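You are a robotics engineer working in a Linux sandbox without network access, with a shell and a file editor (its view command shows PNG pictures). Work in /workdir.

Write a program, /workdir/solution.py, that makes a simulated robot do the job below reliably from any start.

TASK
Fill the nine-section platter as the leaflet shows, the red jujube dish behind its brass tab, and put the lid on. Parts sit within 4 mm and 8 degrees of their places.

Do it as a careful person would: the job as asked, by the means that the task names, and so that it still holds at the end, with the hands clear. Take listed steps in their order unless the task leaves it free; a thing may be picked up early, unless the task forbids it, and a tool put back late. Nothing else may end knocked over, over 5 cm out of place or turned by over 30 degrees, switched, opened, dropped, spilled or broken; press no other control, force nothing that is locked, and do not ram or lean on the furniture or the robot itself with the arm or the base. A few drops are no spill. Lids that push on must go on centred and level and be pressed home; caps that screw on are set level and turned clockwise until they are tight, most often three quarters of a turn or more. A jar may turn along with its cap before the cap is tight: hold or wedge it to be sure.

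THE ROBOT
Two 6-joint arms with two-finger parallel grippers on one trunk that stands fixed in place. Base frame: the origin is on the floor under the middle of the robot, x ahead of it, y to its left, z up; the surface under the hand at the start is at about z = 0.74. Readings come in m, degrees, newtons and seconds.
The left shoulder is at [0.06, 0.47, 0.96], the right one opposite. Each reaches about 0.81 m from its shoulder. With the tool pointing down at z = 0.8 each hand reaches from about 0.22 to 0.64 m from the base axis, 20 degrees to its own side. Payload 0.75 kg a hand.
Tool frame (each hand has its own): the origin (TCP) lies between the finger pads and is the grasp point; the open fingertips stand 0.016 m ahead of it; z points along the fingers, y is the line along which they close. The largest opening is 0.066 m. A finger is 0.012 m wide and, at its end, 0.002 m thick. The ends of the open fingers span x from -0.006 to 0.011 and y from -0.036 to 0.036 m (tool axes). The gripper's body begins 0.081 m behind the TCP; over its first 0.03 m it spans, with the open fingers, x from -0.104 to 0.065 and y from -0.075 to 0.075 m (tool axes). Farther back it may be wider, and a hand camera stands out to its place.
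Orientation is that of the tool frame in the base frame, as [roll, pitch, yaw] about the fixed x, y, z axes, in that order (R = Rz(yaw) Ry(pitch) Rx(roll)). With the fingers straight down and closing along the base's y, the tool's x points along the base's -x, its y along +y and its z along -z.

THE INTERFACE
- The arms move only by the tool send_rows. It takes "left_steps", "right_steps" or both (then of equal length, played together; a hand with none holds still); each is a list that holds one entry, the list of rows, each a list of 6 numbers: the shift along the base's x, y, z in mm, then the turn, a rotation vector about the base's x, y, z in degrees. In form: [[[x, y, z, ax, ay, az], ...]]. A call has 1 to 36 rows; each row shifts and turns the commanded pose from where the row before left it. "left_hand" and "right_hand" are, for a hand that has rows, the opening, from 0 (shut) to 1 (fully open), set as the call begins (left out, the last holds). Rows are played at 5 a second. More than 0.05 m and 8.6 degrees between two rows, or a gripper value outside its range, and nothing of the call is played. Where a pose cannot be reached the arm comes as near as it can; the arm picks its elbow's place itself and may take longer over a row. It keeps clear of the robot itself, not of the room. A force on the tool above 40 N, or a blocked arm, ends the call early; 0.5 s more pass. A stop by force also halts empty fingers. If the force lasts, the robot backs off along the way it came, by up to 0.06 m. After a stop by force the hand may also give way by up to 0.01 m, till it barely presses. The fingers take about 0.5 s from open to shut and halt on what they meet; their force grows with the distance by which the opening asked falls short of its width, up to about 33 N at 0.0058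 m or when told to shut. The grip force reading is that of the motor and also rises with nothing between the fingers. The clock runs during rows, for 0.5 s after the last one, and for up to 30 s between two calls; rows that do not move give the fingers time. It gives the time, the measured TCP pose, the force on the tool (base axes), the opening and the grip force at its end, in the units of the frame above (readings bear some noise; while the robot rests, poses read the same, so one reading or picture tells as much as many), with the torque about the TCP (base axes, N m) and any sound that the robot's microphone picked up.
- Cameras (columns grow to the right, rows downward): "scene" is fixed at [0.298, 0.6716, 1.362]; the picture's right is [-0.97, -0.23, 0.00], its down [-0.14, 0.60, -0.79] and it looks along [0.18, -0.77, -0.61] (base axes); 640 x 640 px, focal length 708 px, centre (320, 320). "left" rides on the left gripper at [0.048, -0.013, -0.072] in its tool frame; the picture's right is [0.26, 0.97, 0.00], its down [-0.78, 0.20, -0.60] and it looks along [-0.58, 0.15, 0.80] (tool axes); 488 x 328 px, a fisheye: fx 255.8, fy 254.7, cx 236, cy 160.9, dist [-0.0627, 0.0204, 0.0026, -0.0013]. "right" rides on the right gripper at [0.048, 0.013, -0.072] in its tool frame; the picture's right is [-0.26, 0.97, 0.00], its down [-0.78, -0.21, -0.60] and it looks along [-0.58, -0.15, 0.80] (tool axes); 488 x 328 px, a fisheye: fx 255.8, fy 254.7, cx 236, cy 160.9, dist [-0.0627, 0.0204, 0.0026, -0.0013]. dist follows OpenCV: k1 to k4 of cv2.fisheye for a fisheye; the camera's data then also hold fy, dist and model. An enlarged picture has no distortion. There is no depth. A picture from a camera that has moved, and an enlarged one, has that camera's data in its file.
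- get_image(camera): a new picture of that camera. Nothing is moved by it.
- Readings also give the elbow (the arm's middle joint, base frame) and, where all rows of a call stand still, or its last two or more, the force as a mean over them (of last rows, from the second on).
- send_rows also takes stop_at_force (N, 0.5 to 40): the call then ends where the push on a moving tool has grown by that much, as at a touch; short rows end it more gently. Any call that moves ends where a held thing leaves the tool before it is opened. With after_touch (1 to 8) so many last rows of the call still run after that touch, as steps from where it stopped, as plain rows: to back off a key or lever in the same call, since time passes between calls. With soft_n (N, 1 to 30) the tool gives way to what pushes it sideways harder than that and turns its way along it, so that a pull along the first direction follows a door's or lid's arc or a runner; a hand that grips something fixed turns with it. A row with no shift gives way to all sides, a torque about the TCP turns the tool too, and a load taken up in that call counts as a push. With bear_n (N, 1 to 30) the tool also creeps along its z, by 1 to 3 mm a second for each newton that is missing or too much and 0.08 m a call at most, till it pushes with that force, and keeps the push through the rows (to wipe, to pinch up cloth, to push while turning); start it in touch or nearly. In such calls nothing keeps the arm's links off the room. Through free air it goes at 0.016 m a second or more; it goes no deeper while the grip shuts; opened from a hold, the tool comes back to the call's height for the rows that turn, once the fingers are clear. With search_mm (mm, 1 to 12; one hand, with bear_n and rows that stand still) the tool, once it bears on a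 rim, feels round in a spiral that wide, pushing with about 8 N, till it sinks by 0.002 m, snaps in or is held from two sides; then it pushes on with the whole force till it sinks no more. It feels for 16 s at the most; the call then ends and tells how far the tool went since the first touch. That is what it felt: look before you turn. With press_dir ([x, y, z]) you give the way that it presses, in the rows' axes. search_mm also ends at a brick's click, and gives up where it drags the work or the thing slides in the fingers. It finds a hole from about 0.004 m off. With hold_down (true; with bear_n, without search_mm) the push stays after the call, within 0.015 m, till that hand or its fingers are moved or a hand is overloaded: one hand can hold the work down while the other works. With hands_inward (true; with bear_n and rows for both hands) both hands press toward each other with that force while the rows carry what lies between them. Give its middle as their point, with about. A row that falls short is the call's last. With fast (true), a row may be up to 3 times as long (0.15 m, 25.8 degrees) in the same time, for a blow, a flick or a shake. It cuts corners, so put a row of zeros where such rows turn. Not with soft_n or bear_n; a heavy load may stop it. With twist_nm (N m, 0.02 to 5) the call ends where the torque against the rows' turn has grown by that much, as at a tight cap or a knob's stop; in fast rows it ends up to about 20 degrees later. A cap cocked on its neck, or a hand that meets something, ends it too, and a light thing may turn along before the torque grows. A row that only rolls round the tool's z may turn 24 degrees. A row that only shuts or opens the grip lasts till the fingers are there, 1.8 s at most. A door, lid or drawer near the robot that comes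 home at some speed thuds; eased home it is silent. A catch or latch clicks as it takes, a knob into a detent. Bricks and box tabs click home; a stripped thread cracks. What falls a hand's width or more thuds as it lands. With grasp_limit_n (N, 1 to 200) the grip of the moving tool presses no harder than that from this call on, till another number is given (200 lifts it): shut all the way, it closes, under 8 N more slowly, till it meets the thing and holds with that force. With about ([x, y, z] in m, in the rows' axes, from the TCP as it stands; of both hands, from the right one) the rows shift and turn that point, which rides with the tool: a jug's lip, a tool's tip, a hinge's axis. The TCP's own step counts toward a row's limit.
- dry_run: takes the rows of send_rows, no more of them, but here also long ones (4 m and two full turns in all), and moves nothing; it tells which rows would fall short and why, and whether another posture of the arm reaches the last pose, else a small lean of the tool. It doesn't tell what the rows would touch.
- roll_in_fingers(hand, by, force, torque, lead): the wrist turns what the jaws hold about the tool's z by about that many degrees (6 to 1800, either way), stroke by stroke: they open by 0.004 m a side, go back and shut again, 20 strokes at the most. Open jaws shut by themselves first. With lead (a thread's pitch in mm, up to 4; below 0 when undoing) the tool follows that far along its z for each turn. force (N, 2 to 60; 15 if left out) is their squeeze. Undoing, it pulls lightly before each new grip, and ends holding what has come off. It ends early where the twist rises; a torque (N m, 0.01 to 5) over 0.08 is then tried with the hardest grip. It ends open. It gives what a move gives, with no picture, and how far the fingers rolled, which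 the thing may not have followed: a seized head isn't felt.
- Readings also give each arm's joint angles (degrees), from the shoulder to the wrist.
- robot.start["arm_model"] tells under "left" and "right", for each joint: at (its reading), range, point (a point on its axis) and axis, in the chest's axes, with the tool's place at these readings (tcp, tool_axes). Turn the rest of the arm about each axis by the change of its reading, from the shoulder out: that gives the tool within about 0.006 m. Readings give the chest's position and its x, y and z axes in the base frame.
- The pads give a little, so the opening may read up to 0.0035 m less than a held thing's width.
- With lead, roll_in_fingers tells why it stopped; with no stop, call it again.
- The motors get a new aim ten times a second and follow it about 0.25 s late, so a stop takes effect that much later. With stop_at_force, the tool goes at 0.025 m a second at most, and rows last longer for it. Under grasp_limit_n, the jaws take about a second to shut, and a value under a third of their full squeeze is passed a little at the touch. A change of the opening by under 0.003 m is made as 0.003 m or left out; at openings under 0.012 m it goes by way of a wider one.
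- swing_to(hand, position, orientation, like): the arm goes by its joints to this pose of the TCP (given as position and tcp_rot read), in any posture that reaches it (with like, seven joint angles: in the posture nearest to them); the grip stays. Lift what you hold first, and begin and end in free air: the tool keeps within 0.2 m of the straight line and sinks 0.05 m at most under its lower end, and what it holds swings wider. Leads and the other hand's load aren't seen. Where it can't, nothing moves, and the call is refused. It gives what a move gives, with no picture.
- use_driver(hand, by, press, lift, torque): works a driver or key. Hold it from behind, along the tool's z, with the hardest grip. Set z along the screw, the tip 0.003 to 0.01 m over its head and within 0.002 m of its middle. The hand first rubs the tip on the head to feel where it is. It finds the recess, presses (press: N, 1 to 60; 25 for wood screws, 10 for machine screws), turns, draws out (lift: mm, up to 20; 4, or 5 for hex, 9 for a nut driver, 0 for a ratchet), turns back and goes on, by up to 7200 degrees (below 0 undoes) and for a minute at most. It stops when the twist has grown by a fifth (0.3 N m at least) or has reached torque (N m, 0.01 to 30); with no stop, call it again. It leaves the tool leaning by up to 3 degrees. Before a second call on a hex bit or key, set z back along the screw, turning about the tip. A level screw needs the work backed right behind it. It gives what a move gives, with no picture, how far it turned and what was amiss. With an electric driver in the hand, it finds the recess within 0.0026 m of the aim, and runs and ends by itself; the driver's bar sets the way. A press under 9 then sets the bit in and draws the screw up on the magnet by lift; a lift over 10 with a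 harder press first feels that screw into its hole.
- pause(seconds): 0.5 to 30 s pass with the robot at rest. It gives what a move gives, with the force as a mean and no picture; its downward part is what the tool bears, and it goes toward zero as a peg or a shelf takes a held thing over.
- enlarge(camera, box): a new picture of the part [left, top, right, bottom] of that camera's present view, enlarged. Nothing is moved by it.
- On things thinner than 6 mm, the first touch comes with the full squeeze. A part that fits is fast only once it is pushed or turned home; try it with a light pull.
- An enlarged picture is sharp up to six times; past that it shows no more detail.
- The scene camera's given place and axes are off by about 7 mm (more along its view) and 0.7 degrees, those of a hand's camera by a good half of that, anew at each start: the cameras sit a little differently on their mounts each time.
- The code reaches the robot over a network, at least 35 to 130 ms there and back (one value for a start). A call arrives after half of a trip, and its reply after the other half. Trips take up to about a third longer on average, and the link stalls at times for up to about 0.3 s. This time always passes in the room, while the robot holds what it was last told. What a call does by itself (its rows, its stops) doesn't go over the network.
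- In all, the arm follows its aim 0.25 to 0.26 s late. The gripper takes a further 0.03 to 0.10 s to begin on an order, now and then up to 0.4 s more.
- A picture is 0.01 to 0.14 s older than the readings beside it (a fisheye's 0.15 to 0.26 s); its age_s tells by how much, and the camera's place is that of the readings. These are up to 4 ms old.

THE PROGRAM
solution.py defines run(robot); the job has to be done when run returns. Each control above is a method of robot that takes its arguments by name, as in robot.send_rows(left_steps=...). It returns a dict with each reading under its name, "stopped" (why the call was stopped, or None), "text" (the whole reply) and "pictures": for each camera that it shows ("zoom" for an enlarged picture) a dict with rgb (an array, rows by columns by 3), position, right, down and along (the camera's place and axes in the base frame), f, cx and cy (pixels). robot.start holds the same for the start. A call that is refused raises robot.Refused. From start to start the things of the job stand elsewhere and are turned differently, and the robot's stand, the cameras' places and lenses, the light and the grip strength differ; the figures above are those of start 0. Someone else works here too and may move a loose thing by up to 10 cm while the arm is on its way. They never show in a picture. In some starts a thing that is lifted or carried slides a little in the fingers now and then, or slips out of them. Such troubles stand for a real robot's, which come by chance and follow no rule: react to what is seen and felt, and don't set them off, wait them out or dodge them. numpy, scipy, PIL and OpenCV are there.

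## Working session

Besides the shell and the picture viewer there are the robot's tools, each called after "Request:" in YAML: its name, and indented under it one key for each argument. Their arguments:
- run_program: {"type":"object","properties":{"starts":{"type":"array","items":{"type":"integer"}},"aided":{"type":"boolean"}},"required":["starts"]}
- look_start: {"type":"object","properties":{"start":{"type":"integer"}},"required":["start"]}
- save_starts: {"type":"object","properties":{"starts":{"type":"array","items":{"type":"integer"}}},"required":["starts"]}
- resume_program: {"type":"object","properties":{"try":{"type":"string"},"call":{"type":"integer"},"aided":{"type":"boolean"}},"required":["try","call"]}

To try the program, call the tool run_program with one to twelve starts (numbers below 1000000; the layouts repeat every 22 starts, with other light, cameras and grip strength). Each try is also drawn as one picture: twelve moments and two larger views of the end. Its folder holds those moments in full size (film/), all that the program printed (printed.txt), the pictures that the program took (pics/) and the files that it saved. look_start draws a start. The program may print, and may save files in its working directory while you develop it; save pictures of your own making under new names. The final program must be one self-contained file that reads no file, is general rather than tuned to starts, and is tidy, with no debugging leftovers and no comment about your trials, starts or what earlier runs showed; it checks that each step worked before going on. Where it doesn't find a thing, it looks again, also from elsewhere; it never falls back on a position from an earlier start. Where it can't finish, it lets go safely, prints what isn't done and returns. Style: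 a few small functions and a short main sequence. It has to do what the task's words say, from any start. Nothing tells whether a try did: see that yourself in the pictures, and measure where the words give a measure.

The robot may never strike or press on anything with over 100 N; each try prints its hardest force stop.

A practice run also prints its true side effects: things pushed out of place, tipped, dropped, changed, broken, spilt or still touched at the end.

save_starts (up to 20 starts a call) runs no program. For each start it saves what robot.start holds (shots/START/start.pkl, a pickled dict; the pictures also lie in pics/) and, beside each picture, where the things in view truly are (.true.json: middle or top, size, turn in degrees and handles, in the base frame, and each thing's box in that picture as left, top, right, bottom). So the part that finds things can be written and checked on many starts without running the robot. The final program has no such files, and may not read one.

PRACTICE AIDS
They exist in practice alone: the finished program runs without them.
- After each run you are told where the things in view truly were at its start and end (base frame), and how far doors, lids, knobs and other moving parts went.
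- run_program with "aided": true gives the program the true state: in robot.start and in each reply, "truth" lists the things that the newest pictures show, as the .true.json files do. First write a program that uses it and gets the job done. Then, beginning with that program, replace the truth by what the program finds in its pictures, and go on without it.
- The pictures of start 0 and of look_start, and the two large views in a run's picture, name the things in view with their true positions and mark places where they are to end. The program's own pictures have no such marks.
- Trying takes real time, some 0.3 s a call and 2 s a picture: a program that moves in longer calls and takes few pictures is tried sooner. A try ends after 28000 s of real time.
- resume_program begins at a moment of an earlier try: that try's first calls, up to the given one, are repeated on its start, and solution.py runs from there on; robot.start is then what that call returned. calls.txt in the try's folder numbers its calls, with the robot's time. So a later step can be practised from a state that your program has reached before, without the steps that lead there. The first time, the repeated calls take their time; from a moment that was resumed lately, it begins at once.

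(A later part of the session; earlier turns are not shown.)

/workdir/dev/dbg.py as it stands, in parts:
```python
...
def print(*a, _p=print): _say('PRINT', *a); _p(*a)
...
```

```bash
cd /workdir/dev; cat p3_view.py p4_scene.py
```

```text
# ---------------------------------------------------------------- a picture

# share: how much of the edges in view was found; change: that of the camera's and of the part's pose.
Fit = namedtuple("Fit", "score share change information")


def hidden(points, eye, bodies):
    """Which points lie behind one of the bodies, given as (shape, pose)."""
    result = np.zeros(len(points), bool)
    for shape, at in bodies:
        starts = carried(inv(at), points)
        rays = carried(inv(at), eye[None]) - starts
        for planes in shape.solids:
            slope = rays @ planes[:, :3].T + 1e-9
            cross = -(starts @ planes[:, :3].T + planes[:, 3] + 0.3) / slope
            result |= np.where(slope < 0, cross, 0).max(1).clip(0) < np.where(slope > 0, cross, 1).min(1).clip(max=1)
    return result


class View:
    """A picture and the ways to compare it with edge models. camera is set by whoever knows the pose."""

    def __init__(self, picture):
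        rgb = picture["rgb"].astype(np.float32)
        self.f, self.centre, self.size = picture["f"], np.array([picture["cx"], picture["cy"]]) - 0.5, len(rgb)
        self.image = cv2.GaussianBlur(rgb, (0, 0), 0.6)
        self.gain = 1 / (cv2.GaussianBlur(rgb.mean(2), (0, 0), 8) + 15)
        self.free = np.pad(np.ones((self.size - 34, self.size - 8), np.float32), ((4, 30), (4, 4)))
        self.camera = self.lines = None

    def local(self, points):
        return (points - self.camera[:3, 3]) @ self.camera[:3, :3]

    def pixels(self, points):
        local = self.local(points)
        return self.centre + self.f * local[..., :2] / np.maximum(local[..., 2:], 1)

    @staticmethod
    def sample(image, pixels):
        at = pixels.clip(-9999, 9999).astype(np.float32).reshape(len(pixels), -1, 2)
        return cv2.remap(image, at, None, cv2.INTER_LINEAR).reshape(pixels.shape[:-1] + image.shape[2:])

    def hide_fingers(self, lens, opening):
        self.camera = lens
        for finger in fingers(opening):
            outline = cv2.convexHull(self.pixels(finger).astype(np.int32))
            cv2.fillConvexPoly(self.free, outline, 0)
            cv2.polylines(self.free, [outline], True, 0, 10)
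        self.lines = self.line_maps()

    def line_maps(self, count=12):
        """For each direction, how much the picture shows an edge of that direction near each pixel."""
        across, down = (cv2.Sobel(self.image, cv2.CV_32F, *order) / 8 for order in ((1, 0), (0, 1)))
        y, x = np.mgrid[-6:7, -6:7]
        maps = []
        for angle in np.arange(count) * np.pi / count:
            cos, sin = float(np.cos(angle)), float(np.sin(angle))
            kernel = np.exp(-0.5 * ((x * cos + y * sin) / 0.6) ** 2 - 0.5 * ((y * cos - x * sin) / 3) ** 2)
            maps.append(norm(cv2.filter2D(across * cos + down * sin, -1, kernel / kernel.sum()), axis=2) * self.gain)
        maps = np.maximum(maps - np.roll(maps, count // 2, 0), 0)
        maps = [cv2.GaussianBlur(cv2.dilate(m / (m + 0.06), np.ones((3, 3))), (0, 0), 2) for m in maps]
        return np.array([(m - 0.7 * cv2.GaussianBlur(m, (0, 0), 12)) * self.free for m in maps])

    def pieces(self, edges, bodies=(), length=10):
        """Middles and vectors of short pieces of the edges that no body hides."""
        counts = (norm(np.diff(self.pixels(edges), axis=1)[:, 0], axis=1) / length).clip(1, 25).astype(int)
        which = np.repeat(np.arange(len(edges)), counts)
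        runs = (edges[which, 1] - edges[which, 0]) / counts[which, None]
        points = edges[which, 0] + runs * (np.concatenate([np.arange(n) for n in counts])[:, None] + 0.5)
        shown = ~hidden(points, self.camera[:3, 3], bodies)
        return points[shown], runs[shown]

    def shows(self, points):
        return self.sample(self.free, self.pixels(points)) > 0.99 if len(points) else np.zeros(0, bool)

    def contrast(self, points, runs, offsets):
        """Edge strength across each piece at the offsets, and the offset per change of its position."""
        along = self.pixels(points + runs / 2) - self.pixels(points - runs / 2)
        normals = along[:, ::-1] * [-1, 1] / (norm(along, axis=1, keepdims=True) + 1e-9)
        at = self.pixels(points)[:, None] + normals[:, None] * offsets[:, None]
        colours = np.mean([self.sample(self.image, at + share * along[:, None]) for share in span(0.4, 0.2)], 0)
        colours = cv2.sepFilter2D(colours, -1, cv2.getGaussianKernel(9, 0.4 / (offsets[1] - offsets[0])), np.ones(1))
        strength = norm(np.gradient(colours, offsets, axis=1), axis=2) * self.sample(self.gain * self.free, at)
        local = self.local(points)
        slopes = np.c_[normals, -(normals * local[:, :2]).sum(1) / local[:, 2]] * self.f / local[:, 2:]
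        return strength, slopes @ self.camera[:3, :3].T

    def place_by_fingers(self, mount, opening):
        """The camera's pose in the tool frame at which the fingers' edges fit the picture."""
        self.camera = mount.copy()
        edges = np.vstack([finger[[[0, 1], [2, 3], [1, 4]]] for finger in fingers(opening)])
        for limit, step in ((16, 1.5), (4, 0.5), (1.5, 0.15)):
            strength, slopes = self.contrast(*self.pieces(edges, length=6), span(70, 0.5))
            strength = cv2.sepFilter2D(strength.clip(max=0.2), -1, cv2.getGaussianKernel(21, 3 * step), np.ones(1))
            shifts = grid(*[span(limit, step)] * 3)
            columns = np.round(140 - 2 * shifts @ slopes.T).clip(0, 280).astype(int)
            self.camera[:3, 3] += shifts[strength[np.arange(len(slopes)), columns].mean(1).argmax()]
        return self.camera

    def search(self, shape, guess, others, reach, turn):
        """The score and pose of the best match within reach mm and turn degrees of the guess."""
        points, runs = self.pieces(carried(guess, shape.edges), others + [(shape, guess)], 14)
        step = 3 * norm(guess[:3, 3] + [0, 0, shape.height] - self.camera[:3, 3]) / self.f
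        shifts = grid(span(reach, step), span(reach, step), [0])
        moved = (shifts @ self.camera[:3, :3]).astype(np.float32)
        best = (-np.inf, guess)
        for yaw in span(turn, np.degrees(step / shape.radius)) if len(points) else []:
            turned = nudged(guess, np.r_[0, 0, 0, 0, 0, np.radians(yaw)])
            a, b = carried(turned @ inv(guess), np.array([points, points + 0.1 * runs]))
            along = self.pixels(b) - self.pixels(a)
            way = np.round(np.arctan2(along[:, 0], -along[:, 1]) * len(self.lines) / np.pi).astype(int) % len(self.lines)
            x, y, z = self.local(a).astype(np.float32).T[:, None] + moved.T[:, :, None]
            column, row = ((u * (self.f / np.maximum(z, 1)) + float(middle + 0.5)).clip(0, self.size - 1).astype(int)
                           for u, middle in zip((x, y), self.centre))
            scores = self.lines[way, row, column].mean(1)
            if scores.max() > best[0]:
                best = (scores.max(), pose(shifts[scores.argmax()]) @ turned)
        return best

    def weights(self, points, runs):
        """How much each piece counts; pieces that fall on the same stretch of the picture share it."""
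        at = self.pixels(points) @ [1, 1j]
        along = (self.pixels(points + runs / 2) - self.pixels(points - runs / 2)) @ [1, 1j] + 1e-9
        apart = (at - at[:, None]) * abs(along[:, None]) / along[:, None]
        return abs(along) / 10 / (np.exp(-apart.real ** 2 / 50 - apart.imag ** 2 / 8) @ (abs(along) / 12.5)).clip(1)

    def fit(self, shape, believed, start, others, covariance, blurs=(5, 3, 2, 1.4, 1)):
        """Fits camera and part to the edges, going from the starting pose to ever finer scales."""
        camera, prior = self.camera, inv(covariance)
        change = np.r_[np.zeros(6), difference(start, believed)]
        for blur in blurs:
            self.camera, at = nudged(camera, change[:6]), nudged(believed, change[6:])
            points, runs = self.pieces(carried(at, shape.edges), others + [(shape, at)])
            shown = self.shows(points)
            if shown.sum() < 15:
                self.camera = camera
                return Fit(-np.inf, 0, change, None)
            points, runs, offsets = points[shown], runs[shown], span(3 * blur + 2, 0.5 if blur > 2 else 0.25)
            strength, slopes = self.contrast(points, runs, offsets)
            peaks = strength * (strength >= np.roll(strength, 1, 1)) * (strength > np.roll(strength, -1, 1))
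            peaks = 3 * peaks ** 2 / (peaks ** 2 + 0.05 ** 2) * np.sqrt(peaks / (peaks + 0.15))
            rates = np.c_[-slopes, np.cross(slopes, points - self.camera[:3, 3]), slopes, np.cross(points - at[:3, 3], slopes)]
            weights, step = self.weights(points, runs), np.zeros(12)
            for _ in range(8):
                pull = peaks * np.exp(-0.5 * ((offsets - (rates @ step)[:, None]) / blur) ** 2)
                support = pull.sum(1)
                weighted = rates.T * weights * support / (support + 0.5) / (2 * blur ** 2)
                information = weighted @ rates
                step = np.linalg.solve(information + prior, weighted @ (pull @ offsets / (support + 1e-9)) - prior @ change)
            change = change + step
        self.camera = camera
        score = (weights @ np.log(support + 0.5) - change @ prior @ change) / 2
        return Fit(score, np.mean(support > 0.5), change, information)

    def best_fit(self, shape, believed, starts, others, covariance):
        """Takes the best of many starts, since one fit alone may mistake a dish's inner rim for its outer one."""
        fits = [self.fit(shape, believed, start, others, covariance, (5, 3, 2, 1.4, 1)[first:])
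                for start in starts for first in (0, 2)]
        return max(fits, key=lambda fit: fit.score)

    def colours(self, shape, at):
        """A list with a dish's colour in the terms of WEDGES; empty unless most of the dish is in view."""
        points = carried(at, shape.filling) if shape.filling is not None else []
        shown = self.shows(points)
        if shown.sum() <= len(points) / 2:
            return []
        red, green, blue = self.sample(self.image, self.pixels(points[shown])).mean(0) + 1
        return [np.log([red / green, blue / green, (red + green + blue) / np.percentile(self.image.sum(2), 80)])]


# ---------------------------------------------------------------- what is where

OUTLOOKS = [(520, -60), (460, -330), (600, -330), (460, 210), (600, 210), (500, 60), (330, -100),
            (330, 200), (330, -400), (600, -150), (600, 380), (480, 400), (520, -500)]


def colour_gap(colour, name):
    """How unlike the named dish a colour is; glare and shade may make it paler or deeper."""
    wanted = np.array(COLOURS[name]) * np.linspace([0.6, 0.6, 1], [1.3, 1.3, 1], 8)
    return norm((colour - wanted) * [1, 1, 0.2], axis=1).min()


def facing_tab(view, platter, at):
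    """Turns a platter's pose so that x points to the tab, which has a white flower behind it."""
    def brightness(turned):
        points = carried(turned, grid(span(12, 3) + 66, span(12, 3), [FLOOR]))
        points = points[view.shows(points)]
        return view.sample(view.image, view.pixels(points))[:, 1].mean() if len(points) else 0

    def likeness(turned):
        return turned[:3, 0] @ platter.last_pose[:3, 0]

    return max((at @ pose(yaw=45 * k) for k in range(8)), key=brightness if platter.shape is PLATTER else likeness)


def park(arm):
    arm.travel(pose((300, 400 * arm.sign, 960), -20 * arm.sign, 180), 900)


class Scene:
    """The loose parts' poses and the arms' errors, estimated together by a Kalman filter."""

    def __init__(self, robot):
        self.arms = [Arm(robot, side) for side in ("right", "left")]
        self.platter, self.lid, self.home = Thing(PLATTER, "platter"), Thing(LID, "lid"), None
        self.things = [self.platter, self.lid, Thing(RICE, "rice sweet")] + [Thing(WEDGE, name) for name in WEDGES]
        self.index = dict(zip(self.arms + self.things, np.split(np.arange(90), [12, *range(24, 90, 6)])))
        self.covariance = np.zeros((90, 90))
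        for arm in self.arms:
            self.doubt(self.index[arm][:6], np.radians([1, 1.2, 1.8, 2, 2.5, 4]))

    def named(self, name):
        return next((thing for thing in self.things if thing.name == name), None)

    def known(self, but=None):
        return [thing for thing in self.things if thing.pose is not None and thing is not but]

    def missing(self):
        return [thing for thing in self.things if thing.pose is None]

    def holder(self, thing):
        return next((arm for arm in self.arms if arm.held and arm.held is thing), None)

    def bodies(self, but=None):
        return [(thing.shape, thing.pose) for thing in self.known(but)]

    def doubt(self, index, deviations):
        self.covariance[index], self.covariance[:, index] = 0, 0
        self.covariance[index, index] = deviations ** 2

    def put(self, thing, at, deviations):
        thing.pose = at
        self.doubt(self.index[thing], deviations)

    def link(self, arm, thing):
        """How the camera's and the thing's pose follow from the estimated values."""
        link = np.zeros((12, 90))
        link[:6, self.index[arm]] = np.transpose([difference(arm.camera(d), arm.camera()) for d in 1e-4 * np.eye(12)]) / 1e-4
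        link[6:, self.index[thing]] = np.eye(6)
        return link

    def confirm(self, arm, view, thing, start):
        """Fits the thing from the starting pose, and learns from the fit if the picture bears it out."""
        link = self.link(arm, thing)
        prior = link @ self.covariance @ link.T
        fit = view.best_fit(thing.shape, thing.pose, [start], self.bodies(thing), prior)
        if fit.share < 0.8:
            return False
        gain = self.covariance @ link.T @ inv(prior)
        self.covariance -= gain @ (prior - inv(inv(prior) + fit.information)) @ gain.T
        for part, index in self.index.items():
            part.correct(gain[index] @ fit.change)
        view.camera = arm.camera()
        thing.colours += view.colours(thing.shape, thing.pose)
        return True

    def track(self, arm, view, thing):
        """Looks for a known thing near where it should be."""
        corners = carried(thing.pose, thing.shape.edges[:, 0])
        if view.shows(corners).mean() < 0.25 or norm(view.local(corners), axis=1).min() > 380:
            return False
        lever = np.cross(np.eye(3), thing.pose[:3, 3] - view.camera[:3, 3])
        relative = (np.c_[-np.eye(6), np.eye(6)] + np.pad(-lever.T, ((0, 3), (3, 6)))) @ self.link(arm, thing)
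        deviations = np.sqrt(np.diag(relative @ self.covariance @ relative.T))
        _, start = view.search(thing.shape, thing.pose, self.bodies(thing), min(3 * deviations[:2].max() + 3, 40),
                               min(3 * np.degrees(deviations[5]) + 1, 20))
        return self.confirm(arm, view, thing, start)

    def examine(self, view, thing, expected):
        """Fits a thing seen from near. It is as tilted as expected unless another tilt fits clearly better."""
        def best(starts, tilt):
            deviations = np.r_[spread(0.1, 0.1, 0.03, 0.03), spread(6, 5, tilt, 4)]
            return view.best_fit(thing.shape, expected, starts, others, np.diag(deviations ** 2))

        others = self.bodies(thing)
        _, found = view.search(thing.shape, expected, others, 10, 8)
        firm, free = best([expected, found], 0.3), best([thing.pose] + tipped(found, thing.shape.height), 12)
        fit = free if free.score > firm.score + 5 else firm
        if fit.share >= 0.8:
            thing.pose = nudged(expected, fit.change[6:])
        return bool(fit.share >= 0.8)

    def look(self, arm, subject=None):
        """Takes a picture and brings the things in it up to date. Gives the view and the things seen."""
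        arm.drift = np.zeros(6)
        self.doubt(self.index[arm][6:], spread(1.5, 2, 0.5, 0.3))
        for thing in self.known():
            self.covariance[self.index[thing], self.index[thing]] += spread(0.7, 0.1, 0.05, 0.5) ** 2
        view = arm.picture()
        view.camera = arm.camera()
        holder = self.holder(subject)
        if holder:
            subject.pose = holder.tool() @ holder.grip
        seen = [thing for thing in self.known(subject if holder else None) if self.track(arm, view, thing)]
        if holder:
            seen += [subject] * self.examine(view, subject, holder.tool() @ holder.grip)
            holder.grip = inv(holder.tool()) @ subject.pose
        elif subject not in (None, self.platter):
            seen += [subject] * self.examine(view, subject, levelled(subject.pose, subject.shape.height))
        return view, seen

    def discover(self, arm, view, shape):
        """Searches the whole picture for the missing things of this shape."""
        cells = grid(np.arange(230, 720, 60), np.arange(-600, 601, 60), [shape.rests_at])
        cells = cells[view.shows(cells + [0, 0, shape.height]) & (norm(view.local(cells), axis=1) < 450)]
        yaws = range(0, 360 // shape.symmetry, 15)
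        matches = [max((view.search(shape, pose(cell, yaw), [], 32, 7.5) for yaw in yaws), key=lambda m: m[0])
                   for cell in cells]
        dish = shape.filling is not None
        names = [thing.name for thing in self.things if thing.shape is shape]
        for score, at in sorted(matches, key=lambda m: -m[0]):
            thing = next((thing for thing in self.missing() if thing.shape is shape), None)
            if thing is None or score < (0.3 if dish else 0.18):
                break
            taken = any(norm(other.pose[:2, 3] - at[:2, 3]) < other.shape.radius for other in self.known())
            if taken or view.shows(carried(at, shape.edges[:, 0])).mean() < 0.7:
                continue
            if dish and not any(colour_gap(colour, name) < 0.2 for colour in view.colours(shape, at) for name in names):
                continue
            if thing is self.platter:
                at = facing_tab(view, thing, at)
            self.put(thing, at, spread(30, 4, 0.5, 20) if dish else spread(30, 0.3, 0.1, 20))
            if not self.confirm(arm, view, thing, at):
                thing.pose = None

    def name_wedges(self):
        wedges = sorted((thing for thing in self.things if thing.shape is WEDGE), key=lambda wedge: not wedge.colours)
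        names = [wedge.name for wedge in wedges]
        gaps = [[colour_gap(np.median(wedge.colours, 0), name) if wedge.colours else 0 for name in names] for wedge in wedges]
        for row, column in zip(*linear_sum_assignment(np.reshape(gaps, (len(names), len(names))))):
            wedges[row].name = names[column]

    def survey(self):
        """Looks over the table until every thing is found, first where a lost one was seen last."""
        places = [thing.last_pose[:2, 3] for thing in self.missing() if thing.last_pose is not None][:1]
        places += sorted(OUTLOOKS, key=lambda place: norm(np.subtract(place, (places + OUTLOOKS)[0])))
        for x, y in places:
            if not self.missing():
                return
            arm = self.use(self.arms[int(y > 0)])
            arm.travel(pose((min(x, 600) - 65, y, 990), 0, 165), 900)
            view, _ = self.look(arm)
            for shape in dict.fromkeys(thing.shape for thing in self.missing()):
                if shape is self.platter.shape or self.platter.pose is not None:
                    self.discover(arm, view, shape)
            self.name_wedges()
        if self.missing():
            raise Trouble(f"the {self.missing()[0].name} is nowhere to be seen")

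    def use(self, arm):
        """Gets the other arm out of this one's way."""
        for other in self.arms:
            if other is not arm and other.sign * other.tool()[1, 3] < 330:
                park(other)
        return arm

    def seats(self, thing):
        """The poses on the platter in which the thing is in its place."""
        if thing.shape is WEDGE:
            return [pose(yaw=45 * list(WEDGES).index(thing.name)) @ pose((63.3, 0, FLOOR))]
        return [pose((0, 0, SHOULDER if thing is self.lid else FLOOR), 45 * k) for k in range(8)]

    def seating(self, thing):
        """The thing's nearest seat, and how it is off that seat."""
        at = inv(self.platter.pose) @ thing.pose
        return min(((seat, difference(at, seat)) for seat in self.seats(thing)), key=lambda pair: abs(pair[1][5]))

    def seated(self, thing):
        _, off = self.seating(thing)
        return norm(off[:2]) < 3.6 and abs(off[2]) + thing.shape.radius * norm(off[3:5]) < 6 and abs(off[5]) < 0.12

    def attach(self, thing):
        """Makes a seated thing a part of the platter."""
        seat, off = self.seating(thing)
        self.platter.shape = self.platter.shape.joined(thing.shape, nudged(seat, off * [0.6, 0.6, 0, 0, 0, 0.6]))
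        self.things.remove(thing)
```

```bash
cd /workdir/dev; cat p5_job.py; cat dbg.py summ.py show.py sub.py
```

```text
# ---------------------------------------------------------------- handling

WORK_X = 360
LEANS = (0, 10, -10, 17, -17, 24, -24, 30, 35, 40)


def grasps(shape, into_platter):
    """Tool poses in a part's frame. They lean only about the line along which the fingers close."""
    if shape is WEDGE:
        holds = [(90, 0), (-90, 0)] + [(0, 2), (180, 2)] * (not into_platter)
    else:
        holds = [(turn, 0) for turn in range(0, 360, 45)]
    depth = 19 if shape is LID else 10 if into_platter else 18
    return np.array([pose((x, 0, shape.height - depth / 2), turn, 180 - lean) @ pose((-5, 0, depth / 2 - 13.3))
                     for turn, x in holds for lean in LEANS])


def free_spots(scene, thing):
    """Poses on the bare table at which a dish can be set down to be taken anew."""
    places = grid([235, 255, 285, 315], np.arange(-300, 301, 30), [TABLE])
    for other in scene.known(thing):
        places = places[norm(places[:, :2] - other.pose[:2, 3], axis=1) > other.shape.radius + thing.shape.radius + 5]
    return np.array([pose(place, yaw) for place in places for yaw in range(0, 360 // thing.shape.symmetry, 30)])


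def plan(scene, thing):
    """The arm, the grasp, and either the seat or a spot on the table for the thing's next move."""
    others, seats = scene.known(thing), np.array(scene.seats(thing))
    fine, rough = grasps(thing.shape, True), grasps(thing.shape, False)
    spots = free_spots(scene, thing)
    seating = {arm: arm.strain(scene.platter.pose @ seats[:, None] @ fine, others) for arm in scene.arms}
    onward = np.min([(arm.strain(spots[:, None] @ fine, others) + seating[arm].min(0)).min(1) for arm in scene.arms], 0)
    options = []
    for arm in scene.arms:
        for holds, targets, later in ((fine, seats, seating[arm]),
                                      (rough, spots, arm.strain(spots[:, None] @ rough, others) + onward[:, None] + 4)):
            costs = arm.strain(thing.pose @ holds, others) + later
            target, hold = np.unravel_index(costs.argmin(), costs.shape)
            options.append((costs.min(), arm, holds[hold], targets[target], targets is seats))
    cost, *best = min(options, key=lambda option: option[0])
    if np.isinf(cost):
        raise Trouble(f"no way to reach the {thing.name}")
    return best


def see(scene, arm, *things):
    """Makes sure by the arm's camera that the things are where they should be."""
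    for _ in range(2):
        _, seen = scene.look(arm, things[0])
        unseen = [thing for thing in things if thing not in seen]
        if not unseen:
            return
    if not scene.holder(unseen[0]):
        unseen[0].lose()
    raise Trouble(f"the {unseen[0].name} is not where it should be")


def hover(arm, goal, height, within, watch):
    """Brings the hand to the height over goal(), looking and correcting until it is close enough."""
    for _ in range(4):
        arm.settle(raised(goal(), height), 0.8 * within)
        watch()
        if misfit(raised(goal(), height), arm.tool()) < within:
            return
    if misfit(raised(goal(), height), arm.tool()) > within + 2:
        arm.fail(goal(), "does not get there")


def pick(scene, arm, thing, grasp):
    depth = thing.shape.height - carried(grasp, FINGERTIPS)[:, 2].min()
    scene.use(arm).travel(raised(thing.pose @ grasp, depth + 40), 880)
    for height, within in ((depth + 40, 12), (depth + 7, 1.8)):
        hover(arm, lambda: thing.pose @ grasp, height, within, lambda: see(scene, arm, thing))
    arm.settle(thing.pose @ grasp, 1.5)
    if abs(difference(thing.pose @ grasp, arm.tool())[2]) > 2:
        arm.move(thing.pose @ grasp, pace=6)
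    if misfit(thing.pose @ grasp, arm.tool()) < 3.5:
        arm.hand(0)
    if not 15 < arm.opening < 63:
        arm.fail(thing.pose @ grasp, f"missed the {thing.name}")
    arm.held, arm.grip, arm.taken_at = thing, inv(arm.tool()) @ thing.pose, thing.pose
    arm.move(raised(arm.tool(), 25), pace=8)
    if thing is not scene.lid:
        see(scene, arm, thing)


def carry(arm, goal):
    arm.travel(goal, 830 + arm.tool()[2, 3] - (arm.tool() @ arm.grip)[2, 3])


def release(scene, arm):
    thing, arm.held = arm.held, None
    scene.put(thing, levelled(arm.tool() @ arm.grip, thing.shape.height), spread(2, 3, 0.5, 3))
    arm.hand(1)
    arm.move(raised(arm.tool(), 35), pace=8)


def set_down(scene, arm, at):
    goal = at @ inv(arm.grip)
    carry(arm, raised(goal, 15))
    arm.settle(raised(goal, 15), 4)
    arm.move(raised(goal, -2), pace=4)
    release(scene, arm)


def seat(scene, arm, thing, target):
    """Lowers the held thing into its place. The lid blinds its hand's camera, so the other one watches."""
    def goal():
        return scene.platter.pose @ target @ inv(arm.grip)

    def watch():
        see(scene, eye, thing, scene.platter)

    eye = next(other for other in scene.arms if (other is arm) != (thing is scene.lid))
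    carry(arm, raised(goal(), 50))
    if eye is not arm:
        eye.travel(pose(scene.platter.pose[:3, 3] + [0, 240 * eye.sign, 130], -90 * eye.sign, 145), 900)
    hover(arm, goal, 50, 2.5, watch)
    hover(arm, goal, 29, 1.6, watch)
    for _ in range(4):
        hover(arm, goal, 14, 1.4, watch)
        arm.move(raised(goal(), -2), pace=4)
        watch()
        if scene.seated(thing):
            release(scene, arm)
            return watch()
    arm.fail(goal(), f"cannot seat the {thing.name}")


def plan_slide(scene, shift):
    """The arm, and the tool poses in the platter's frame by which two fingertips shift it."""
    tips, play = ((76, 0, 19), -14) if shift[0] < 0 else ((128, 0, 50), 22)
    face = min((scene.platter.pose @ pose(yaw=45 * k) for k in range(8)), key=lambda at: at[0, 0])
    ways = np.array([[pose(share * (shift + [play, 0, 0])) @ face @ pose(tips, 180, 180 - lean) @ pose((-5, 0, -13.3))
                      for lean in range(5, 50, 5)] for share in (0, 0.3, 0.6, 0.85, 1)])
    arm = min(scene.arms, key=lambda arm: arm.strain(ways, []).min(1).sum())
    costs = arm.strain(ways, [])
    if np.isinf(costs.min(1)).any():
        raise Trouble("no way to slide the platter")
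    return arm, inv(scene.platter.pose) @ ways[np.arange(len(ways)), costs.argmin(1)]


def slide(scene, goal):
    """Draws the empty platter nearer by its wall, or pushes the covered one away."""
    platter = scene.platter
    shift = np.r_[goal - platter.pose[:2, 3], 0]
    arm, way = plan_slide(scene, shift)
    scene.use(arm).travel(raised(platter.pose @ way[0], 60), 880)
    see(scene, arm, platter)
    if scene.home is None:
        scene.home = platter.pose[:2, 3]
    arm.hand(0.65)
    arm.settle(raised(platter.pose @ way[0], 25), 4)
    arm.settle(platter.pose @ way[0], 3)
    for tool in platter.pose @ way[1:]:
        arm.move(tool, pace=8)
    clear = pose(-15 * shift / norm(shift)) @ arm.tool()
    arm.move(clear, raised(clear, 70))
    arm.hand(1)
    scene.put(platter, pose(shift) @ platter.pose, spread(7, 0.3, 0.1, 4))
    see(scene, arm, platter)


# ---------------------------------------------------------------- the job
# Each step makes one move toward its end, and gives True once it finds that end reached.

def draw_near(scene):
    x, y = scene.platter.pose[:2, 3]
    return x < WORK_X + 25 or slide(scene, (WORK_X, y))


def install(scene, name):
    thing = scene.named(name)
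    if scene.seated(thing):
        scene.attach(thing)
        return True
    arm, grasp, target, in_platter = plan(scene, thing)
    pick(scene, arm, thing, grasp)
    if in_platter:
        seat(scene, arm, thing, target)
    else:
        set_down(scene, arm, target)
        see(scene, arm, thing)


def push_back(scene):
    return scene.home is None or norm(scene.home - scene.platter.pose[:2, 3]) < 25 or slide(scene, scene.home)


def let_go(scene):
    """Puts back what a hand still holds, and lifts the open hands clear."""
    for arm in scene.arms:
        try:
            if arm.held:
                arm.hand(0)
                if arm.opening > 15:
                    set_down(scene, arm, arm.taken_at)
        except Trouble as trouble:
            print(f"While putting it back: {trouble}.")
        if arm.held:
            scene.put(arm.held, arm.tool() @ arm.grip, spread(30, 30, 20, 20))
            arm.held.lose()
            arm.held = None
        arm.hand(1)
        arm.move(raised(arm.tool(), max(880 - arm.tool()[2, 3], 0)), pace=12)


def persist(step, scene, *details):
    """Repeats a step until it is done, clearing up after each mishap."""
    for _ in range(8):
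        try:
            scene.survey()
            if step(scene, *details):
                return
        except Trouble as trouble:
            print(f"Trying again: {trouble}.")
            let_go(scene)
    raise Trouble("too many tries")


def run(robot):
    scene = Scene(robot)
    try:
        for arm in scene.arms:
            arm.travel(pose((270, 300 * arm.sign, 860), -80 * arm.sign, 190), 860)
            arm.picture()
        persist(draw_near, scene)
        for name in STEPS + ("lid",):
            persist(install, scene, name)
        persist(push_back, scene)
    except Trouble as trouble:
        print(f"Given up: {trouble}. Not in place:", ", ".join(thing.name for thing in scene.things))
    for arm in scene.arms:
        park(arm)


# ==== development log
import pickle as _pk, time as _time, traceback as _tb
np.set_printoptions(precision=1, suppress=True, linewidth=200)
_LOG, _CALLS, _ST = [], [], {'n': 0, 'pic': -1, 'truth': {}}
def _say(*a): _LOG.append(f"[{_ST['n']} p{_ST['pic']}] " + ' '.join(str(x) for x in a))
def _deg(d): return d * np.repeat([1, 180 / np.pi], 3)
class _Robot:
    def __init__(s, r): s.r, s.start, s.Refused = r, r.start, r.Refused
    def __getattr__(s, k):
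        def f(**kw):
            out = getattr(s.r, k)(**kw); _ST['n'] += 1; _ST['pic'] += k == 'enlarge'
            _CALLS.append((k, kw, out))
            if k == 'enlarge' and out.get('truth'): _ST['truth'] = {t['name']: t for t in out['truth']}
            if 'out of reach' in out.get('text', ''): _say('REACH', out['text'].split('can: ')[1][:110])
            if out.get('stopped'): _say('STOPPED', out['stopped'])
            for w in ('thud', 'sound', 'click'):
                if k != 'enlarge' and w in out.get('text', ''): _say('SOUND', [l for l in out['text'].split('\n') if w in l]); break
            return out
        return f
def _wrap(owner, name, before=None, after=None):
    f = owner[name] if isinstance(owner, dict) else getattr(owner, name)
    def g(*a, **k):
        if before: before(*a, **k)
        r = f(*a, **k)
        if after: after(r, *a, **k)
        return r
    owner.__setitem__(name, g) if isinstance(owner, dict) else setattr(owner, name, g)
def _true(t):
    x = next((v for k, v in _ST['truth'].items() if (t.name + ' dish' == k or k == {'platter': 'eight-sided platter', 'lid': 'platter lid'}.get(t.name))), None)
    if x is None or t.pose is None: return ''
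    c = carried(t.pose, np.array([[8 * (t.name == 'platter'), 0, 17 if t.name == 'platter' else t.shape.height / 2]]))[0] - 1000 * np.array(x['centre'])
    p = 360 / t.shape.symmetry; dy = (np.degrees(np.arctan2(t.pose[1, 0], t.pose[0, 0])) - x['yaw'] + 90 + p / 2) % p - p / 2
    return f"err{c}{dy:.0f}" + (f" TILT{x['tilt']}" if x['tilt'] else '')
_SHOTS = []
def _looked(r, sc, arm, sub=None):
    v, seen = r
    _SHOTS.append((_ST['pic'], v.camera.copy(), [(t.name, t.pose.copy(), t in seen) for t in sc.known()], sc.platter.shape.edges, sc.platter.shape.solids))
    _say('look', arm.side, ' '.join(_ST.pop('fits', [])), '|', *[f"{t.name[:4]} {_true(t)}" for t in dict.fromkeys(seen) if t is _ST.get('thing') or t is sc.platter])
def _fitted(r, v, shape, *a): _ST['prev'] = _ST.get('last'); _ST['last'] = r
def _confirmed(r, sc, arm, v, t, start): _ST.setdefault('fits', []).append(f"{'' if r else '!'}{t.name[:4]}:{_ST['last'].share:.2f}/{_ST['last'].score:.0f}")
def _moved(r, arm, *goals, **k): _say('  move', arm.side, 'miss', _deg(difference(arm.tool(), goals[-1])), 'F', np.array(_CALLS[-1][2][arm.side + '_force']), f'w{arm.opening:.1f}')
def _planned(r, sc, t):
    _ST['thing'] = t; g = r[1]
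    _say('PLAN', t.name, r[0].side, 'at', t.pose[:3, 3], f"turn {np.degrees(np.arctan2(-g[0,1],g[1,1])):.0f} lean {np.degrees(np.arcsin(g[2,0]*-1)):.0f}", 'seat' if r[3] else f'spot {r[2][:2,3]}')
def _rel(sc, t): return _deg(sc.seating(t)[1])
_wrap(Scene, 'look', after=_looked); _wrap(View, 'best_fit', after=_fitted); _wrap(Scene, 'confirm', after=_confirmed); _wrap(Arm, 'move', after=_moved)
_wrap(Arm, 'hand', after=lambda r, arm, o: _say('  hand', o, f'w{arm.opening:.1f}', _CALLS[-1][2][arm.side + '_grasp_force']))
_wrap(Scene, 'discover', after=lambda r, sc, a, v, sh: _say('discover', *_ST.pop('fits', []), 'missing', len(sc.missing())))
_wrap(Scene, 'survey', before=lambda sc: _ST.update(m=sc.missing()), after=lambda r, sc: _ST['m'] and _say('SURVEY', *[f"{t.name[:4]}{t.pose[:3,3]}" for t in _ST['m']], *[np.degrees(a.offsets) for a in sc.arms]))
_wrap(globals(), 'plan', after=_planned)
_wrap(globals(), 'pick', after=lambda r, sc, arm, t, g: _say('PICKED', t.name, 'grip', _deg(difference(inv(arm.grip), g))))
_wrap(globals(), 'seat', after=lambda r, sc, arm, t, tg: _say('PLACED', t.name, _rel(sc, t)))
_wrap(Scene, 'seated', after=lambda r, sc, t: None if norm(_rel(sc, t)[:2]) > 30 else _say('  seated', r, _rel(sc, t)))
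def print(*a, _p=print): _say('PRINT', *a); _p(*a)
_wrap(globals(), 'slide', after=lambda r, sc, goal: _say('SLID', goal, sc.platter.pose[:3, 3]))
_wrap(Scene, 'examine', after=lambda r, sc, v, t, e: _ST.setdefault('fits', []).append(f"EX{'' if r else '!'}:{_ST['prev'].share:.2f}/{_ST['prev'].score:.0f}{_ST['last'].score - _ST['prev'].score:+.0f},t{np.degrees(np.arccos(min(t.pose[2,2],1))):.0f}"))
_run = run
def run(robot):
    t0 = _time.process_time()
    try: _run(_Robot(robot))
    except Exception as e: _say('EXC', _tb.format_exc()); print('EXC', repr(e))
    print('calls', _ST['n'], 'pics', _ST['pic'] + 1, 'cpu', round(_time.process_time() - t0))
    open('log.txt', 'w').write('\n'.join(_LOG) + '\n'); _pk.dump((robot.start, _CALLS, _SHOTS), open('log.pkl', 'wb'))
import sys,glob,re,pickle,numpy as np
# compact verdict for each try of a run: true seating errors from the last truth that showed each part
W=["jujube","pine nut","pumpkin seed","persimmon","black bean","ginkgo","sweet potato","chestnut"]
for d in sorted(glob.glob(f'/workdir/runs/{sys.argv[1]}_start*'),key=lambda d:int(d.split('start')[1].split('_')[0])):
    L=open(d+'/log.txt').read().split('\n'); s,C,sh=pickle.load(open(d+'/log.pkl','rb')); last={}
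    for k,kw,o in C:
        t={x['name']:x for x in o.get('truth',[])} if k=='enlarge' else {}
        if 'eight-sided platter' in t:
            p=t['eight-sided platter']; a=np.radians(p['yaw']-90); c=1000*np.array(p['centre'][:2])-8*np.array([np.cos(a),np.sin(a)])
            for n,x in t.items():
                n=n.replace(' dish','')
                if n in W: b=a+np.radians(45*W.index(n)); e=1000*np.array(x['centre'][:2])-c-63.3*np.array([np.cos(b),np.sin(b)]); z=769
                elif n in('rice sweet','platter lid'): e=1000*np.array(x['centre'][:2])-c; z=777 if n[0]=='r' else 801
                else: continue
                last[n]=(np.linalg.norm(e),1000*x['centre'][2]-z,x['tilt'])
    bad={n[:9]:np.round(v).tolist() for n,v in last.items() if v[0]>3.5 or abs(v[1])>1.5 or v[2]>1}
    F=max(np.linalg.norm(o[k]) for _,_,o in C for k in('left_force','right_force') if k in o)
    ev=[re.sub(r' +',' ',l)[:95] for l in L if re.search('PRINT T|PRINT G|PRINT W|STOP|SOUND|REACH|EXC',l)]
    print(d.split('/')[-1],'calls',len(C),'reseat',sum('seated False' in l for l in L),f'F{F:.0f}',('truth %d BAD %s'%(len(last),bad) if bad else 'truth %d ok'%len(last)) if last else '')
    for e in ev[:int(sys.argv[2]) if len(sys.argv)>2 else 6]: print('   ',e)
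import sys,pickle
sys.path.insert(0,'/workdir/dev')
from core import *
import common
def shape_of(n): return {'platter':PLATTER,'lid':LID,'rice sweet':RICE}.get(n,WEDGE)
def show(run,ids,n=3,scale=1.0,marks=True):
    start,calls,shots=pickle.load(open(f'/workdir/runs/{run}/log.pkl','rb')); P=[c[2]['pictures']['zoom'] for c in calls if c[0]=='enlarge']; sh={s[0]:s for s in shots}; ims=[]
    for i in ids:
        v=View(P[i]); im=cv2.resize((255*(P[i]['rgb']/255.)**0.7).astype(np.uint8),None,fx=scale,fy=scale,interpolation=cv2.INTER_CUBIC)
        if i in sh and marks:
            if len(sh[i])>3: PLATTER.edges,PLATTER.solids=sh[i][3:]
            v.camera=sh[i][1]; B=[(shape_of(t[0]),t[1]) for t in sh[i][2]]
            for nm,T,ok in sh[i][2]:
                X,d=v.pieces(carried(T,shape_of(nm).edges),B,8); k=v.local(X)[:,2]>5
                for a,b in zip(v.pixels(X[k]-d[k]*.2),v.pixels(X[k]+d[k]*.2)):
                    cv2.line(im,tuple((((a+.5)*scale-.5)*16).astype(int).tolist()),tuple((((b+.5)*scale-.5)*16).astype(int).tolist()),(0,255,255) if ok else (255,0,255),1,cv2.LINE_AA,4)
        cv2.putText(im,str(i),(5,int(480*scale)),0,.6,(255,255,0),2); ims.append(im)
    common.save('a.png',common.grid(ims,n))
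if __name__=='__main__': show(sys.argv[1],[int(x) for x in sys.argv[2].split(',')],int(sys.argv[3]) if len(sys.argv)>3 else 3,float(sys.argv[4]) if len(sys.argv)>4 else 1.0,len(sys.argv)<6)
def sub(f,a,b):
    s=open(f).read(); assert s.count(a)==1,(f,a,s.count(a)); open(f,'w').write(s.replace(a,b))
def between(f,a,b,new):
    s=open(f).read(); i=s.index(a); j=s.index(b,i) if b else len(s); open(f,'w').write(s[:i]+new+s[j:])
```

View /workdir/dev/a.png

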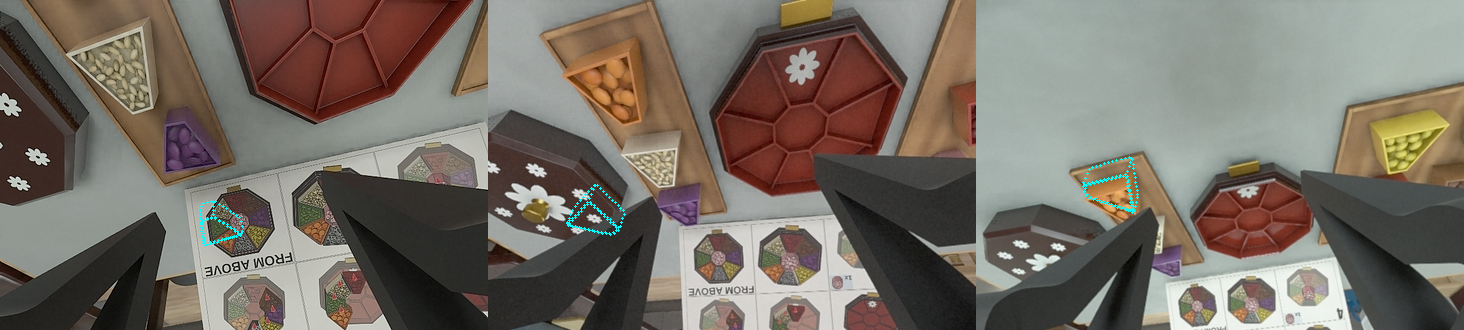

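```bash
cd /workdir; ls runs; ls dev; grep -n "discover\|SURVEY" runs/011_start3*/log.txt | cut -c1-260 | head -20; echo; grep -n "discover\|SURVEY" runs/011_start14*/log.txt | cut -c1-260 | head -20
```

```text
003_start1
004_start1
005_start0
005_start2
005_start3
005_start4
005_start6
005_start7
006_start0
007_start1
007_start2
007_start3
008_start0
008_start1
008_start2
009_start10
009_start2
009_start3
009_start4
009_start5
009_start6
009_start7
009_start8
010_start8
011_start10
011_start14
011_start2
011_start3
011_start4
011_start6
G.json
a.png
b.png
build.sh
common.py
core.py
dbg.py
eng.py
fits.pkl
fr.py
geo1.py
kin.py
lidtop.npy
m_a.png
m_b.png
m_c.png
m_d.png
mont.py
mount.pkl
o1
o2
old
p1_base.py
p2_arm.py
p3_view.py
p4_scene.py
p5_job.py
show.py
sub.py
summ.py
t1.py
t10.py
t11.py
t12.py
t13.py
t14.py
t15.py
t16.py
t17.py
t18.py
t19.py
t2.py
t20.py
t21.py
t22.py
t23.py
t24.py
t25.py
t26.py
t27.py
t28.py
t29.py
t3.py
t4.py
t5.py
t6.py
t7.py
t8.py
t9.py
6:[7 p2] discover plat:1.00/143 missing 10
7:[7 p2] discover missing 10
8:[7 p2] discover missing 10
9:[7 p2] discover juju:1.00/20 pine:1.00/21 pump:0.81/9 pers:0.87/5 !blac:0.73/6 missing 6
12:[9 p3] discover missing 6
13:[9 p3] discover missing 6
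14:[9 p3] discover juju:0.95/14 blac:1.00/8 missing 4
18:[12 p4] discover missing 4
19:[12 p4] discover rice:1.00/9 missing 3
20:[12 p4] discover juju:0.95/13 gink:1.00/26 missing 1
24:[15 p5] discover missing 1
27:[17 p6] discover lid:0.99/53 missing 0
28:[17 p6] SURVEY plat[538.8 -41.2 740. ] lid[ 514.6 -430.8  740. ] rice[622.4 156.1 745. ] pine[ 531.9 -247.2  746.6] pers[ 437.5 -250.2  746.8] ches[ 553.8 -358.   745.5] blac[ 727.7 -103.   748.3] swee[ 610.9 -228.5  746.2] pump[ 756.6 -237.7  746.6] juju[5
39:[26 p9] discover plat:1.00/127 missing 0
40:[26 p9] SURVEY plat[586.  -59.1 740. ] [-0.3  0.4 -0.6 -0.6  2.3 -0.4] [-0.6  0.1 -0.3  0.  -1.  -7.9]

6:[7 p2] discover plat:0.99/121 missing 10
7:[7 p2] discover missing 10
8:[7 p2] discover missing 10
9:[7 p2] discover juju:1.00/15 pine:1.00/8 pump:0.98/23 pers:0.80/5 missing 6
12:[9 p3] discover lid:0.99/39 missing 5
13:[9 p3] discover missing 5
14:[9 p3] discover missing 5
18:[12 p4] discover rice:0.97/9 missing 4
19:[12 p4] discover juju:1.00/20 pump:0.98/16 blac:1.00/8 missing 1
23:[15 p5] discover missing 1
26:[17 p6] discover missing 1
30:[20 p7] discover blac:1.00/9 missing 0
31:[20 p7] SURVEY plat[572.3   2.7 740. ] lid[ 595.  -374.8  740. ] rice[676.6 205.2 746.1] pine[ 574.3 -180.4  747.2] swee[ 670.2 -180.1  744.4] pers[ 480.3 -181.7  747.1] ches[ 607.6 -282.3  745.5] gink[486.8 195.9 747. ] pump[481.7 306.7 745.3] juju[582.  2
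42:[29 p10] discover plat:0.98/117 missing 0
43:[29 p10] SURVEY plat[541.2  12.7 740. ] [ 1.5 -0.   0.1 -4.4  1.2 -2.6] [ 0.9 -0.3  0.1 -3.5  1.6 -1. ]
158:[126 p40] discover juju:1.00/15 missing 0
159:[126 p40] SURVEY juju[578.2 201.4 745.2] [ 1.5  0.2 -0.1 -4.8  1.2 -2.4] [ 0.9  0.  -0.3 -3.3  1.7 -0.8]
```

```bash
cd /workdir/dev; cat t29.py | head -40; cat common.py | head -40; python - <<'E'
import pickle
s,C,sh=pickle.load(open('/workdir/runs/011_start3/log.pkl','rb'))
for k,kw,o in C[:8]:
    print(k,list(o.keys())[:30])
o=[c for c in C if c[0]=='enlarge'][2][2]
for t in o['truth']: print({k:v for k,v in t.items() if k!='box'})
E
```

```text
from core import *
import pickle,re
np.set_printoptions(precision=1,suppress=True,linewidth=200)
for run,name in (('011_start3','pumpkin seed'),('011_start14','chestnut')):
    s,C,sh=pickle.load(open(f'../runs/{run}/log.pkl','rb'))
    class R: start=s
    sc=Scene(R); P={n:T for n,T,_ in sh[-1][2]}; sc.things=[t for t in sc.things if t.name in P]
    for t in sc.things: t.pose=P[t.name]
    sc.platter.shape=Shape(sh[-1][3],sh[-1][4],1,TABLE)
    l=[l for l in open(f'../runs/{run}/log.txt') if 'SURVEY' in l][-1]; off=[np.array(x.split(),float) for x in re.findall(r'\[([^\]]*)\]',l)[-2:]]
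    for a,o in zip(sc.arms,off): a.offsets=np.radians(o)
    t=sc.named(name); print(run,t.pose[:3,3],np.degrees(np.arctan2(t.pose[1,0],t.pose[0,0])),sc.platter.pose[:3,3],off)
    g=grasps(WEDGE,True); O=sc.known(t)
    for a in sc.arms: print(a.side,'pick',a.strain(t.pose@grasps(WEDGE,False),O).reshape(4,-1).min(1),'seat',a.strain(sc.platter.pose@sc.seats(t)[0]@g,O))
import pickle, json, numpy as np, cv2
def S(i): return pickle.load(open(f'/workdir/shots/{i}/start.pkl','rb'))
def truth(i):
    t={}
    for j in (i,i%22,i%22+22):
        try:
            for c in ('scene','left','right'):
                for x in json.load(open(f'/workdir/shots/{j}/pics/000_{c}.true.json'))['things']: t.setdefault(x['name'],x)
        except FileNotFoundError: pass
    return t
def loadpic(path):
    p=json.load(open(path[:-4]+'.json'))
    for k in ('position','right','down','along','dist'):
        if k in p: p[k]=np.array(p[k])
    p['rgb']=cv2.imread(path)[...,::-1].copy()
    return p
def proj(p,X):
    R=np.stack([p['right'],p['down'],p['along']],1)
    c=(np.asarray(X,float)-p['position'])@R
    if 'dist' in p:
        r=np.hypot(c[...,0],c[...,1]); th=np.arctan2(r,c[...,2]); k=p['dist']
        d=th*(1+th**2*(k[0]+th**2*(k[1]+th**2*(k[2]+th**2*k[3]))))/np.maximum(r,1e-9)
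        return np.stack([p['cx']+p['f']*d*c[...,0],p['cy']+p['fy']*d*c[...,1]],-1)
    return np.stack([p['cx']+p['f']*c[...,0]/c[...,2],p['cy']+p['f']*c[...,1]/c[...,2]],-1)
def topview(p,z=0.74,x=(0.0,0.95),y=(-0.65,0.55),res=0.003):
    xs=np.arange(x[1],x[0],-res); ys=np.arange(y[1],y[0],-res)
    X=np.stack(np.broadcast_arrays(xs[:,None],ys[None,:],z),-1)
    uv=proj(p,X).astype(np.float32)
    return cv2.remap(p['rgb'],uv[...,0],uv[...,1],cv2.INTER_LINEAR)
def grid(ims,n):
    h=max(i.shape[0] for i in ims); w=max(i.shape[1] for i in ims)
    ims=[cv2.copyMakeBorder(i,0,h-i.shape[0],0,w-i.shape[1],0) for i in ims]
    while len(ims)%n: ims.append(np.zeros_like(ims[0]))
    return np.vstack([np.hstack(ims[i:i+n]) for i in range(0,len(ims),n)])
def save(name,im): cv2.imwrite('/workdir/dev/'+name,np.ascontiguousarray(im[...,::-1]))
def undist(p,f=247.1,c=243.5,n=488):
    """fisheye picture -> pinhole picture like an enlarged one"""
    if 'dist' not in p: return p
    u,v=np.meshgrid(np.arange(n),np.arange(n)); d=np.stack([(u-c)/f,(v-c)/f,np.ones_like(u,float)],-1)
    R=np.stack([p['right'],p['down'],p['along']],1)
send_rows ['stopped', 'text', 'clock', 'left_position', 'left_tcp_rot', 'left_force', 'left_mean force', 'left_ft_torque', 'left_grip_width', 'left_grasp_force', 'left_joint angles', 'left_elbow', 'right_position', 'right_tcp_rot', 'right_force', 'right_mean force', 'right_ft_torque', 'right_grip_width', 'right_grasp_force', 'right_joint angles', 'right_elbow', "right joints allow a turn about the tool's z of", 'chest position', 'chest axes', 'truth', 'pictures']
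enlarge ['stopped', 'text', '0.97 times; it has an f, cx and cy of its own', 'truth', 'pictures']
send_rows ['stopped', 'text', 'clock', 'left_position', 'left_tcp_rot', 'left_force', 'left_mean force', 'left_ft_torque', 'left_grip_width', 'left_grasp_force', 'left_joint angles', 'left_elbow', 'right_position', 'right_tcp_rot', 'right_force', 'right_mean force', 'right_ft_torque', 'right_grip_width', 'right_grasp_force', 'right_joint angles', 'right_elbow', "left joints allow a turn about the tool's z of", 'chest position', 'chest axes', 'truth', 'pictures']
enlarge ['stopped', 'text', '0.97 times; it has an f, cx and cy of its own', 'truth', 'pictures']
send_rows ['stopped', 'text', 'clock', 'left_position', 'left_tcp_rot', 'left_force', 'left_mean force', 'left_ft_torque', 'left_grip_width', 'left_grasp_force', 'left_joint angles', 'left_elbow', 'right_position', 'right_tcp_rot', 'right_force', 'right_mean force', 'right_ft_torque', 'right_grip_width', 'right_grasp_force', 'right_joint angles', 'right_elbow', "left joints allow a turn about the tool's z of", 'chest position', 'chest axes', 'truth', 'pictures']
send_rows ['stopped', 'text', 'clock', 'left_position', 'left_tcp_rot', 'left_force', 'left_mean force', 'left_ft_torque', 'left_grip_width', 'left_grasp_force', 'left_joint angles', 'left_elbow', 'right_position', 'right_tcp_rot', 'right_force', 'right_mean force', 'right_ft_torque', 'right_grip_width', 'right_grasp_force', 'right_joint angles', 'right_elbow', "right joints allow a turn about the tool's z of", 'chest position', 'chest axes', 'truth', 'pictures']
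enlarge ['stopped', 'text', '0.97 times; it has an f, cx and cy of its own', 'truth', 'pictures']
send_rows ['stopped', 'text', 'clock', 'left_position', 'left_tcp_rot', 'left_force', 'left_mean force', 'left_ft_torque', 'left_grip_width', 'left_grasp_force', 'left_joint angles', 'left_elbow', 'right_position', 'right_tcp_rot', 'right_force', 'right_mean force', 'right_ft_torque', 'right_grip_width', 'right_grasp_force', 'right_joint angles', 'right_elbow', "right joints allow a turn about the tool's z of", 'chest position', 'chest axes', 'truth', 'pictures']
{'name': 'eight-sided platter', 'centre': [0.531, -0.037, 0.757], 'size': [0.208, 0.224, 0.034], 'yaw': -86.0, 'tilt': 0, 'foot_top_z': [0.74, 0.774]}
{'name': 'jujube dish', 'centre': [0.525, 0.16, 0.767], 'size': [0.072, 0.059, 0.04], 'yaw': -87.0, 'tilt': 0, 'foot_top_z': [0.747, 0.787]}
{'name': 'pine nut dish', 'centre': [0.535, -0.242, 0.767], 'size': [0.072, 0.059, 0.04], 'yaw': -92.0, 'tilt': 0, 'foot_top_z': [0.747, 0.787]}
{'name': 'pumpkin seed dish', 'centre': [0.431, 0.27, 0.767], 'size': [0.072, 0.059, 0.04], 'yaw': -88.0, 'tilt': 0, 'foot_top_z': [0.747, 0.787]}
{'name': 'persimmon dish', 'centre': [0.441, -0.246, 0.767], 'size': [0.072, 0.059, 0.04], 'yaw': -85.0, 'tilt': 0, 'foot_top_z': [0.747, 0.787]}
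{'name': 'black bean dish', 'centre': [0.636, 0.278, 0.767], 'size': [0.072, 0.059, 0.04], 'yaw': -50.0, 'tilt': 0, 'foot_top_z': [0.747, 0.787]}
{'name': 'ginkgo dish', 'centre': [0.431, 0.16, 0.767], 'size': [0.072, 0.059, 0.04], 'yaw': -88.0, 'tilt': 0, 'foot_top_z': [0.747, 0.787]}
{'name': 'sweet potato dish', 'centre': [0.613, -0.222, 0.767], 'size': [0.072, 0.059, 0.04], 'yaw': 82.0, 'tilt': 0, 'foot_top_z': [0.747, 0.787]}
{'name': 'chestnut dish', 'centre': [0.525, 0.27, 0.767], 'size': [0.072, 0.059, 0.04], 'yaw': -94.0, 'tilt': 0, 'foot_top_z': [0.747, 0.787]}
{'name': 'rice sweet dish', 'centre': [0.619, 0.16, 0.775], 'size': [0.058, 0.058, 0.056], 'yaw': -88.0, 'tilt': 0, 'foot_top_z': [0.747, 0.803]}
{'name': 'platter lid', 'centre': [0.52, -0.425, 0.779], 'size': [0.208, 0.208, 0.079], 'yaw': -90.0, 'tilt': 0, 'foot_top_z': [0.74, 0.819]}
{'name': 'slim dish tray', 'centre': [0.535, -0.242, 0.745], 'size': [0.115, 0.29, 0.011], 'yaw': -88.0, 'tilt': 0, 'foot_top_z': [0.74, 0.751]}
{'name': 'wide dish tray', 'centre': [0.525, 0.215, 0.745], 'size': [0.24, 0.29, 0.011], 'yaw': -90.0, 'tilt': 0, 'foot_top_z': [0.74, 0.751]}
{'name': 'nine-section platter leaflet', 'centre': [0.806, -0.063, 0.873], 'size': [0.42, 0.193, 0.265], 'yaw': -93.0, 'tilt': 0, 'foot_top_z': [0.74, 1.005]}
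```

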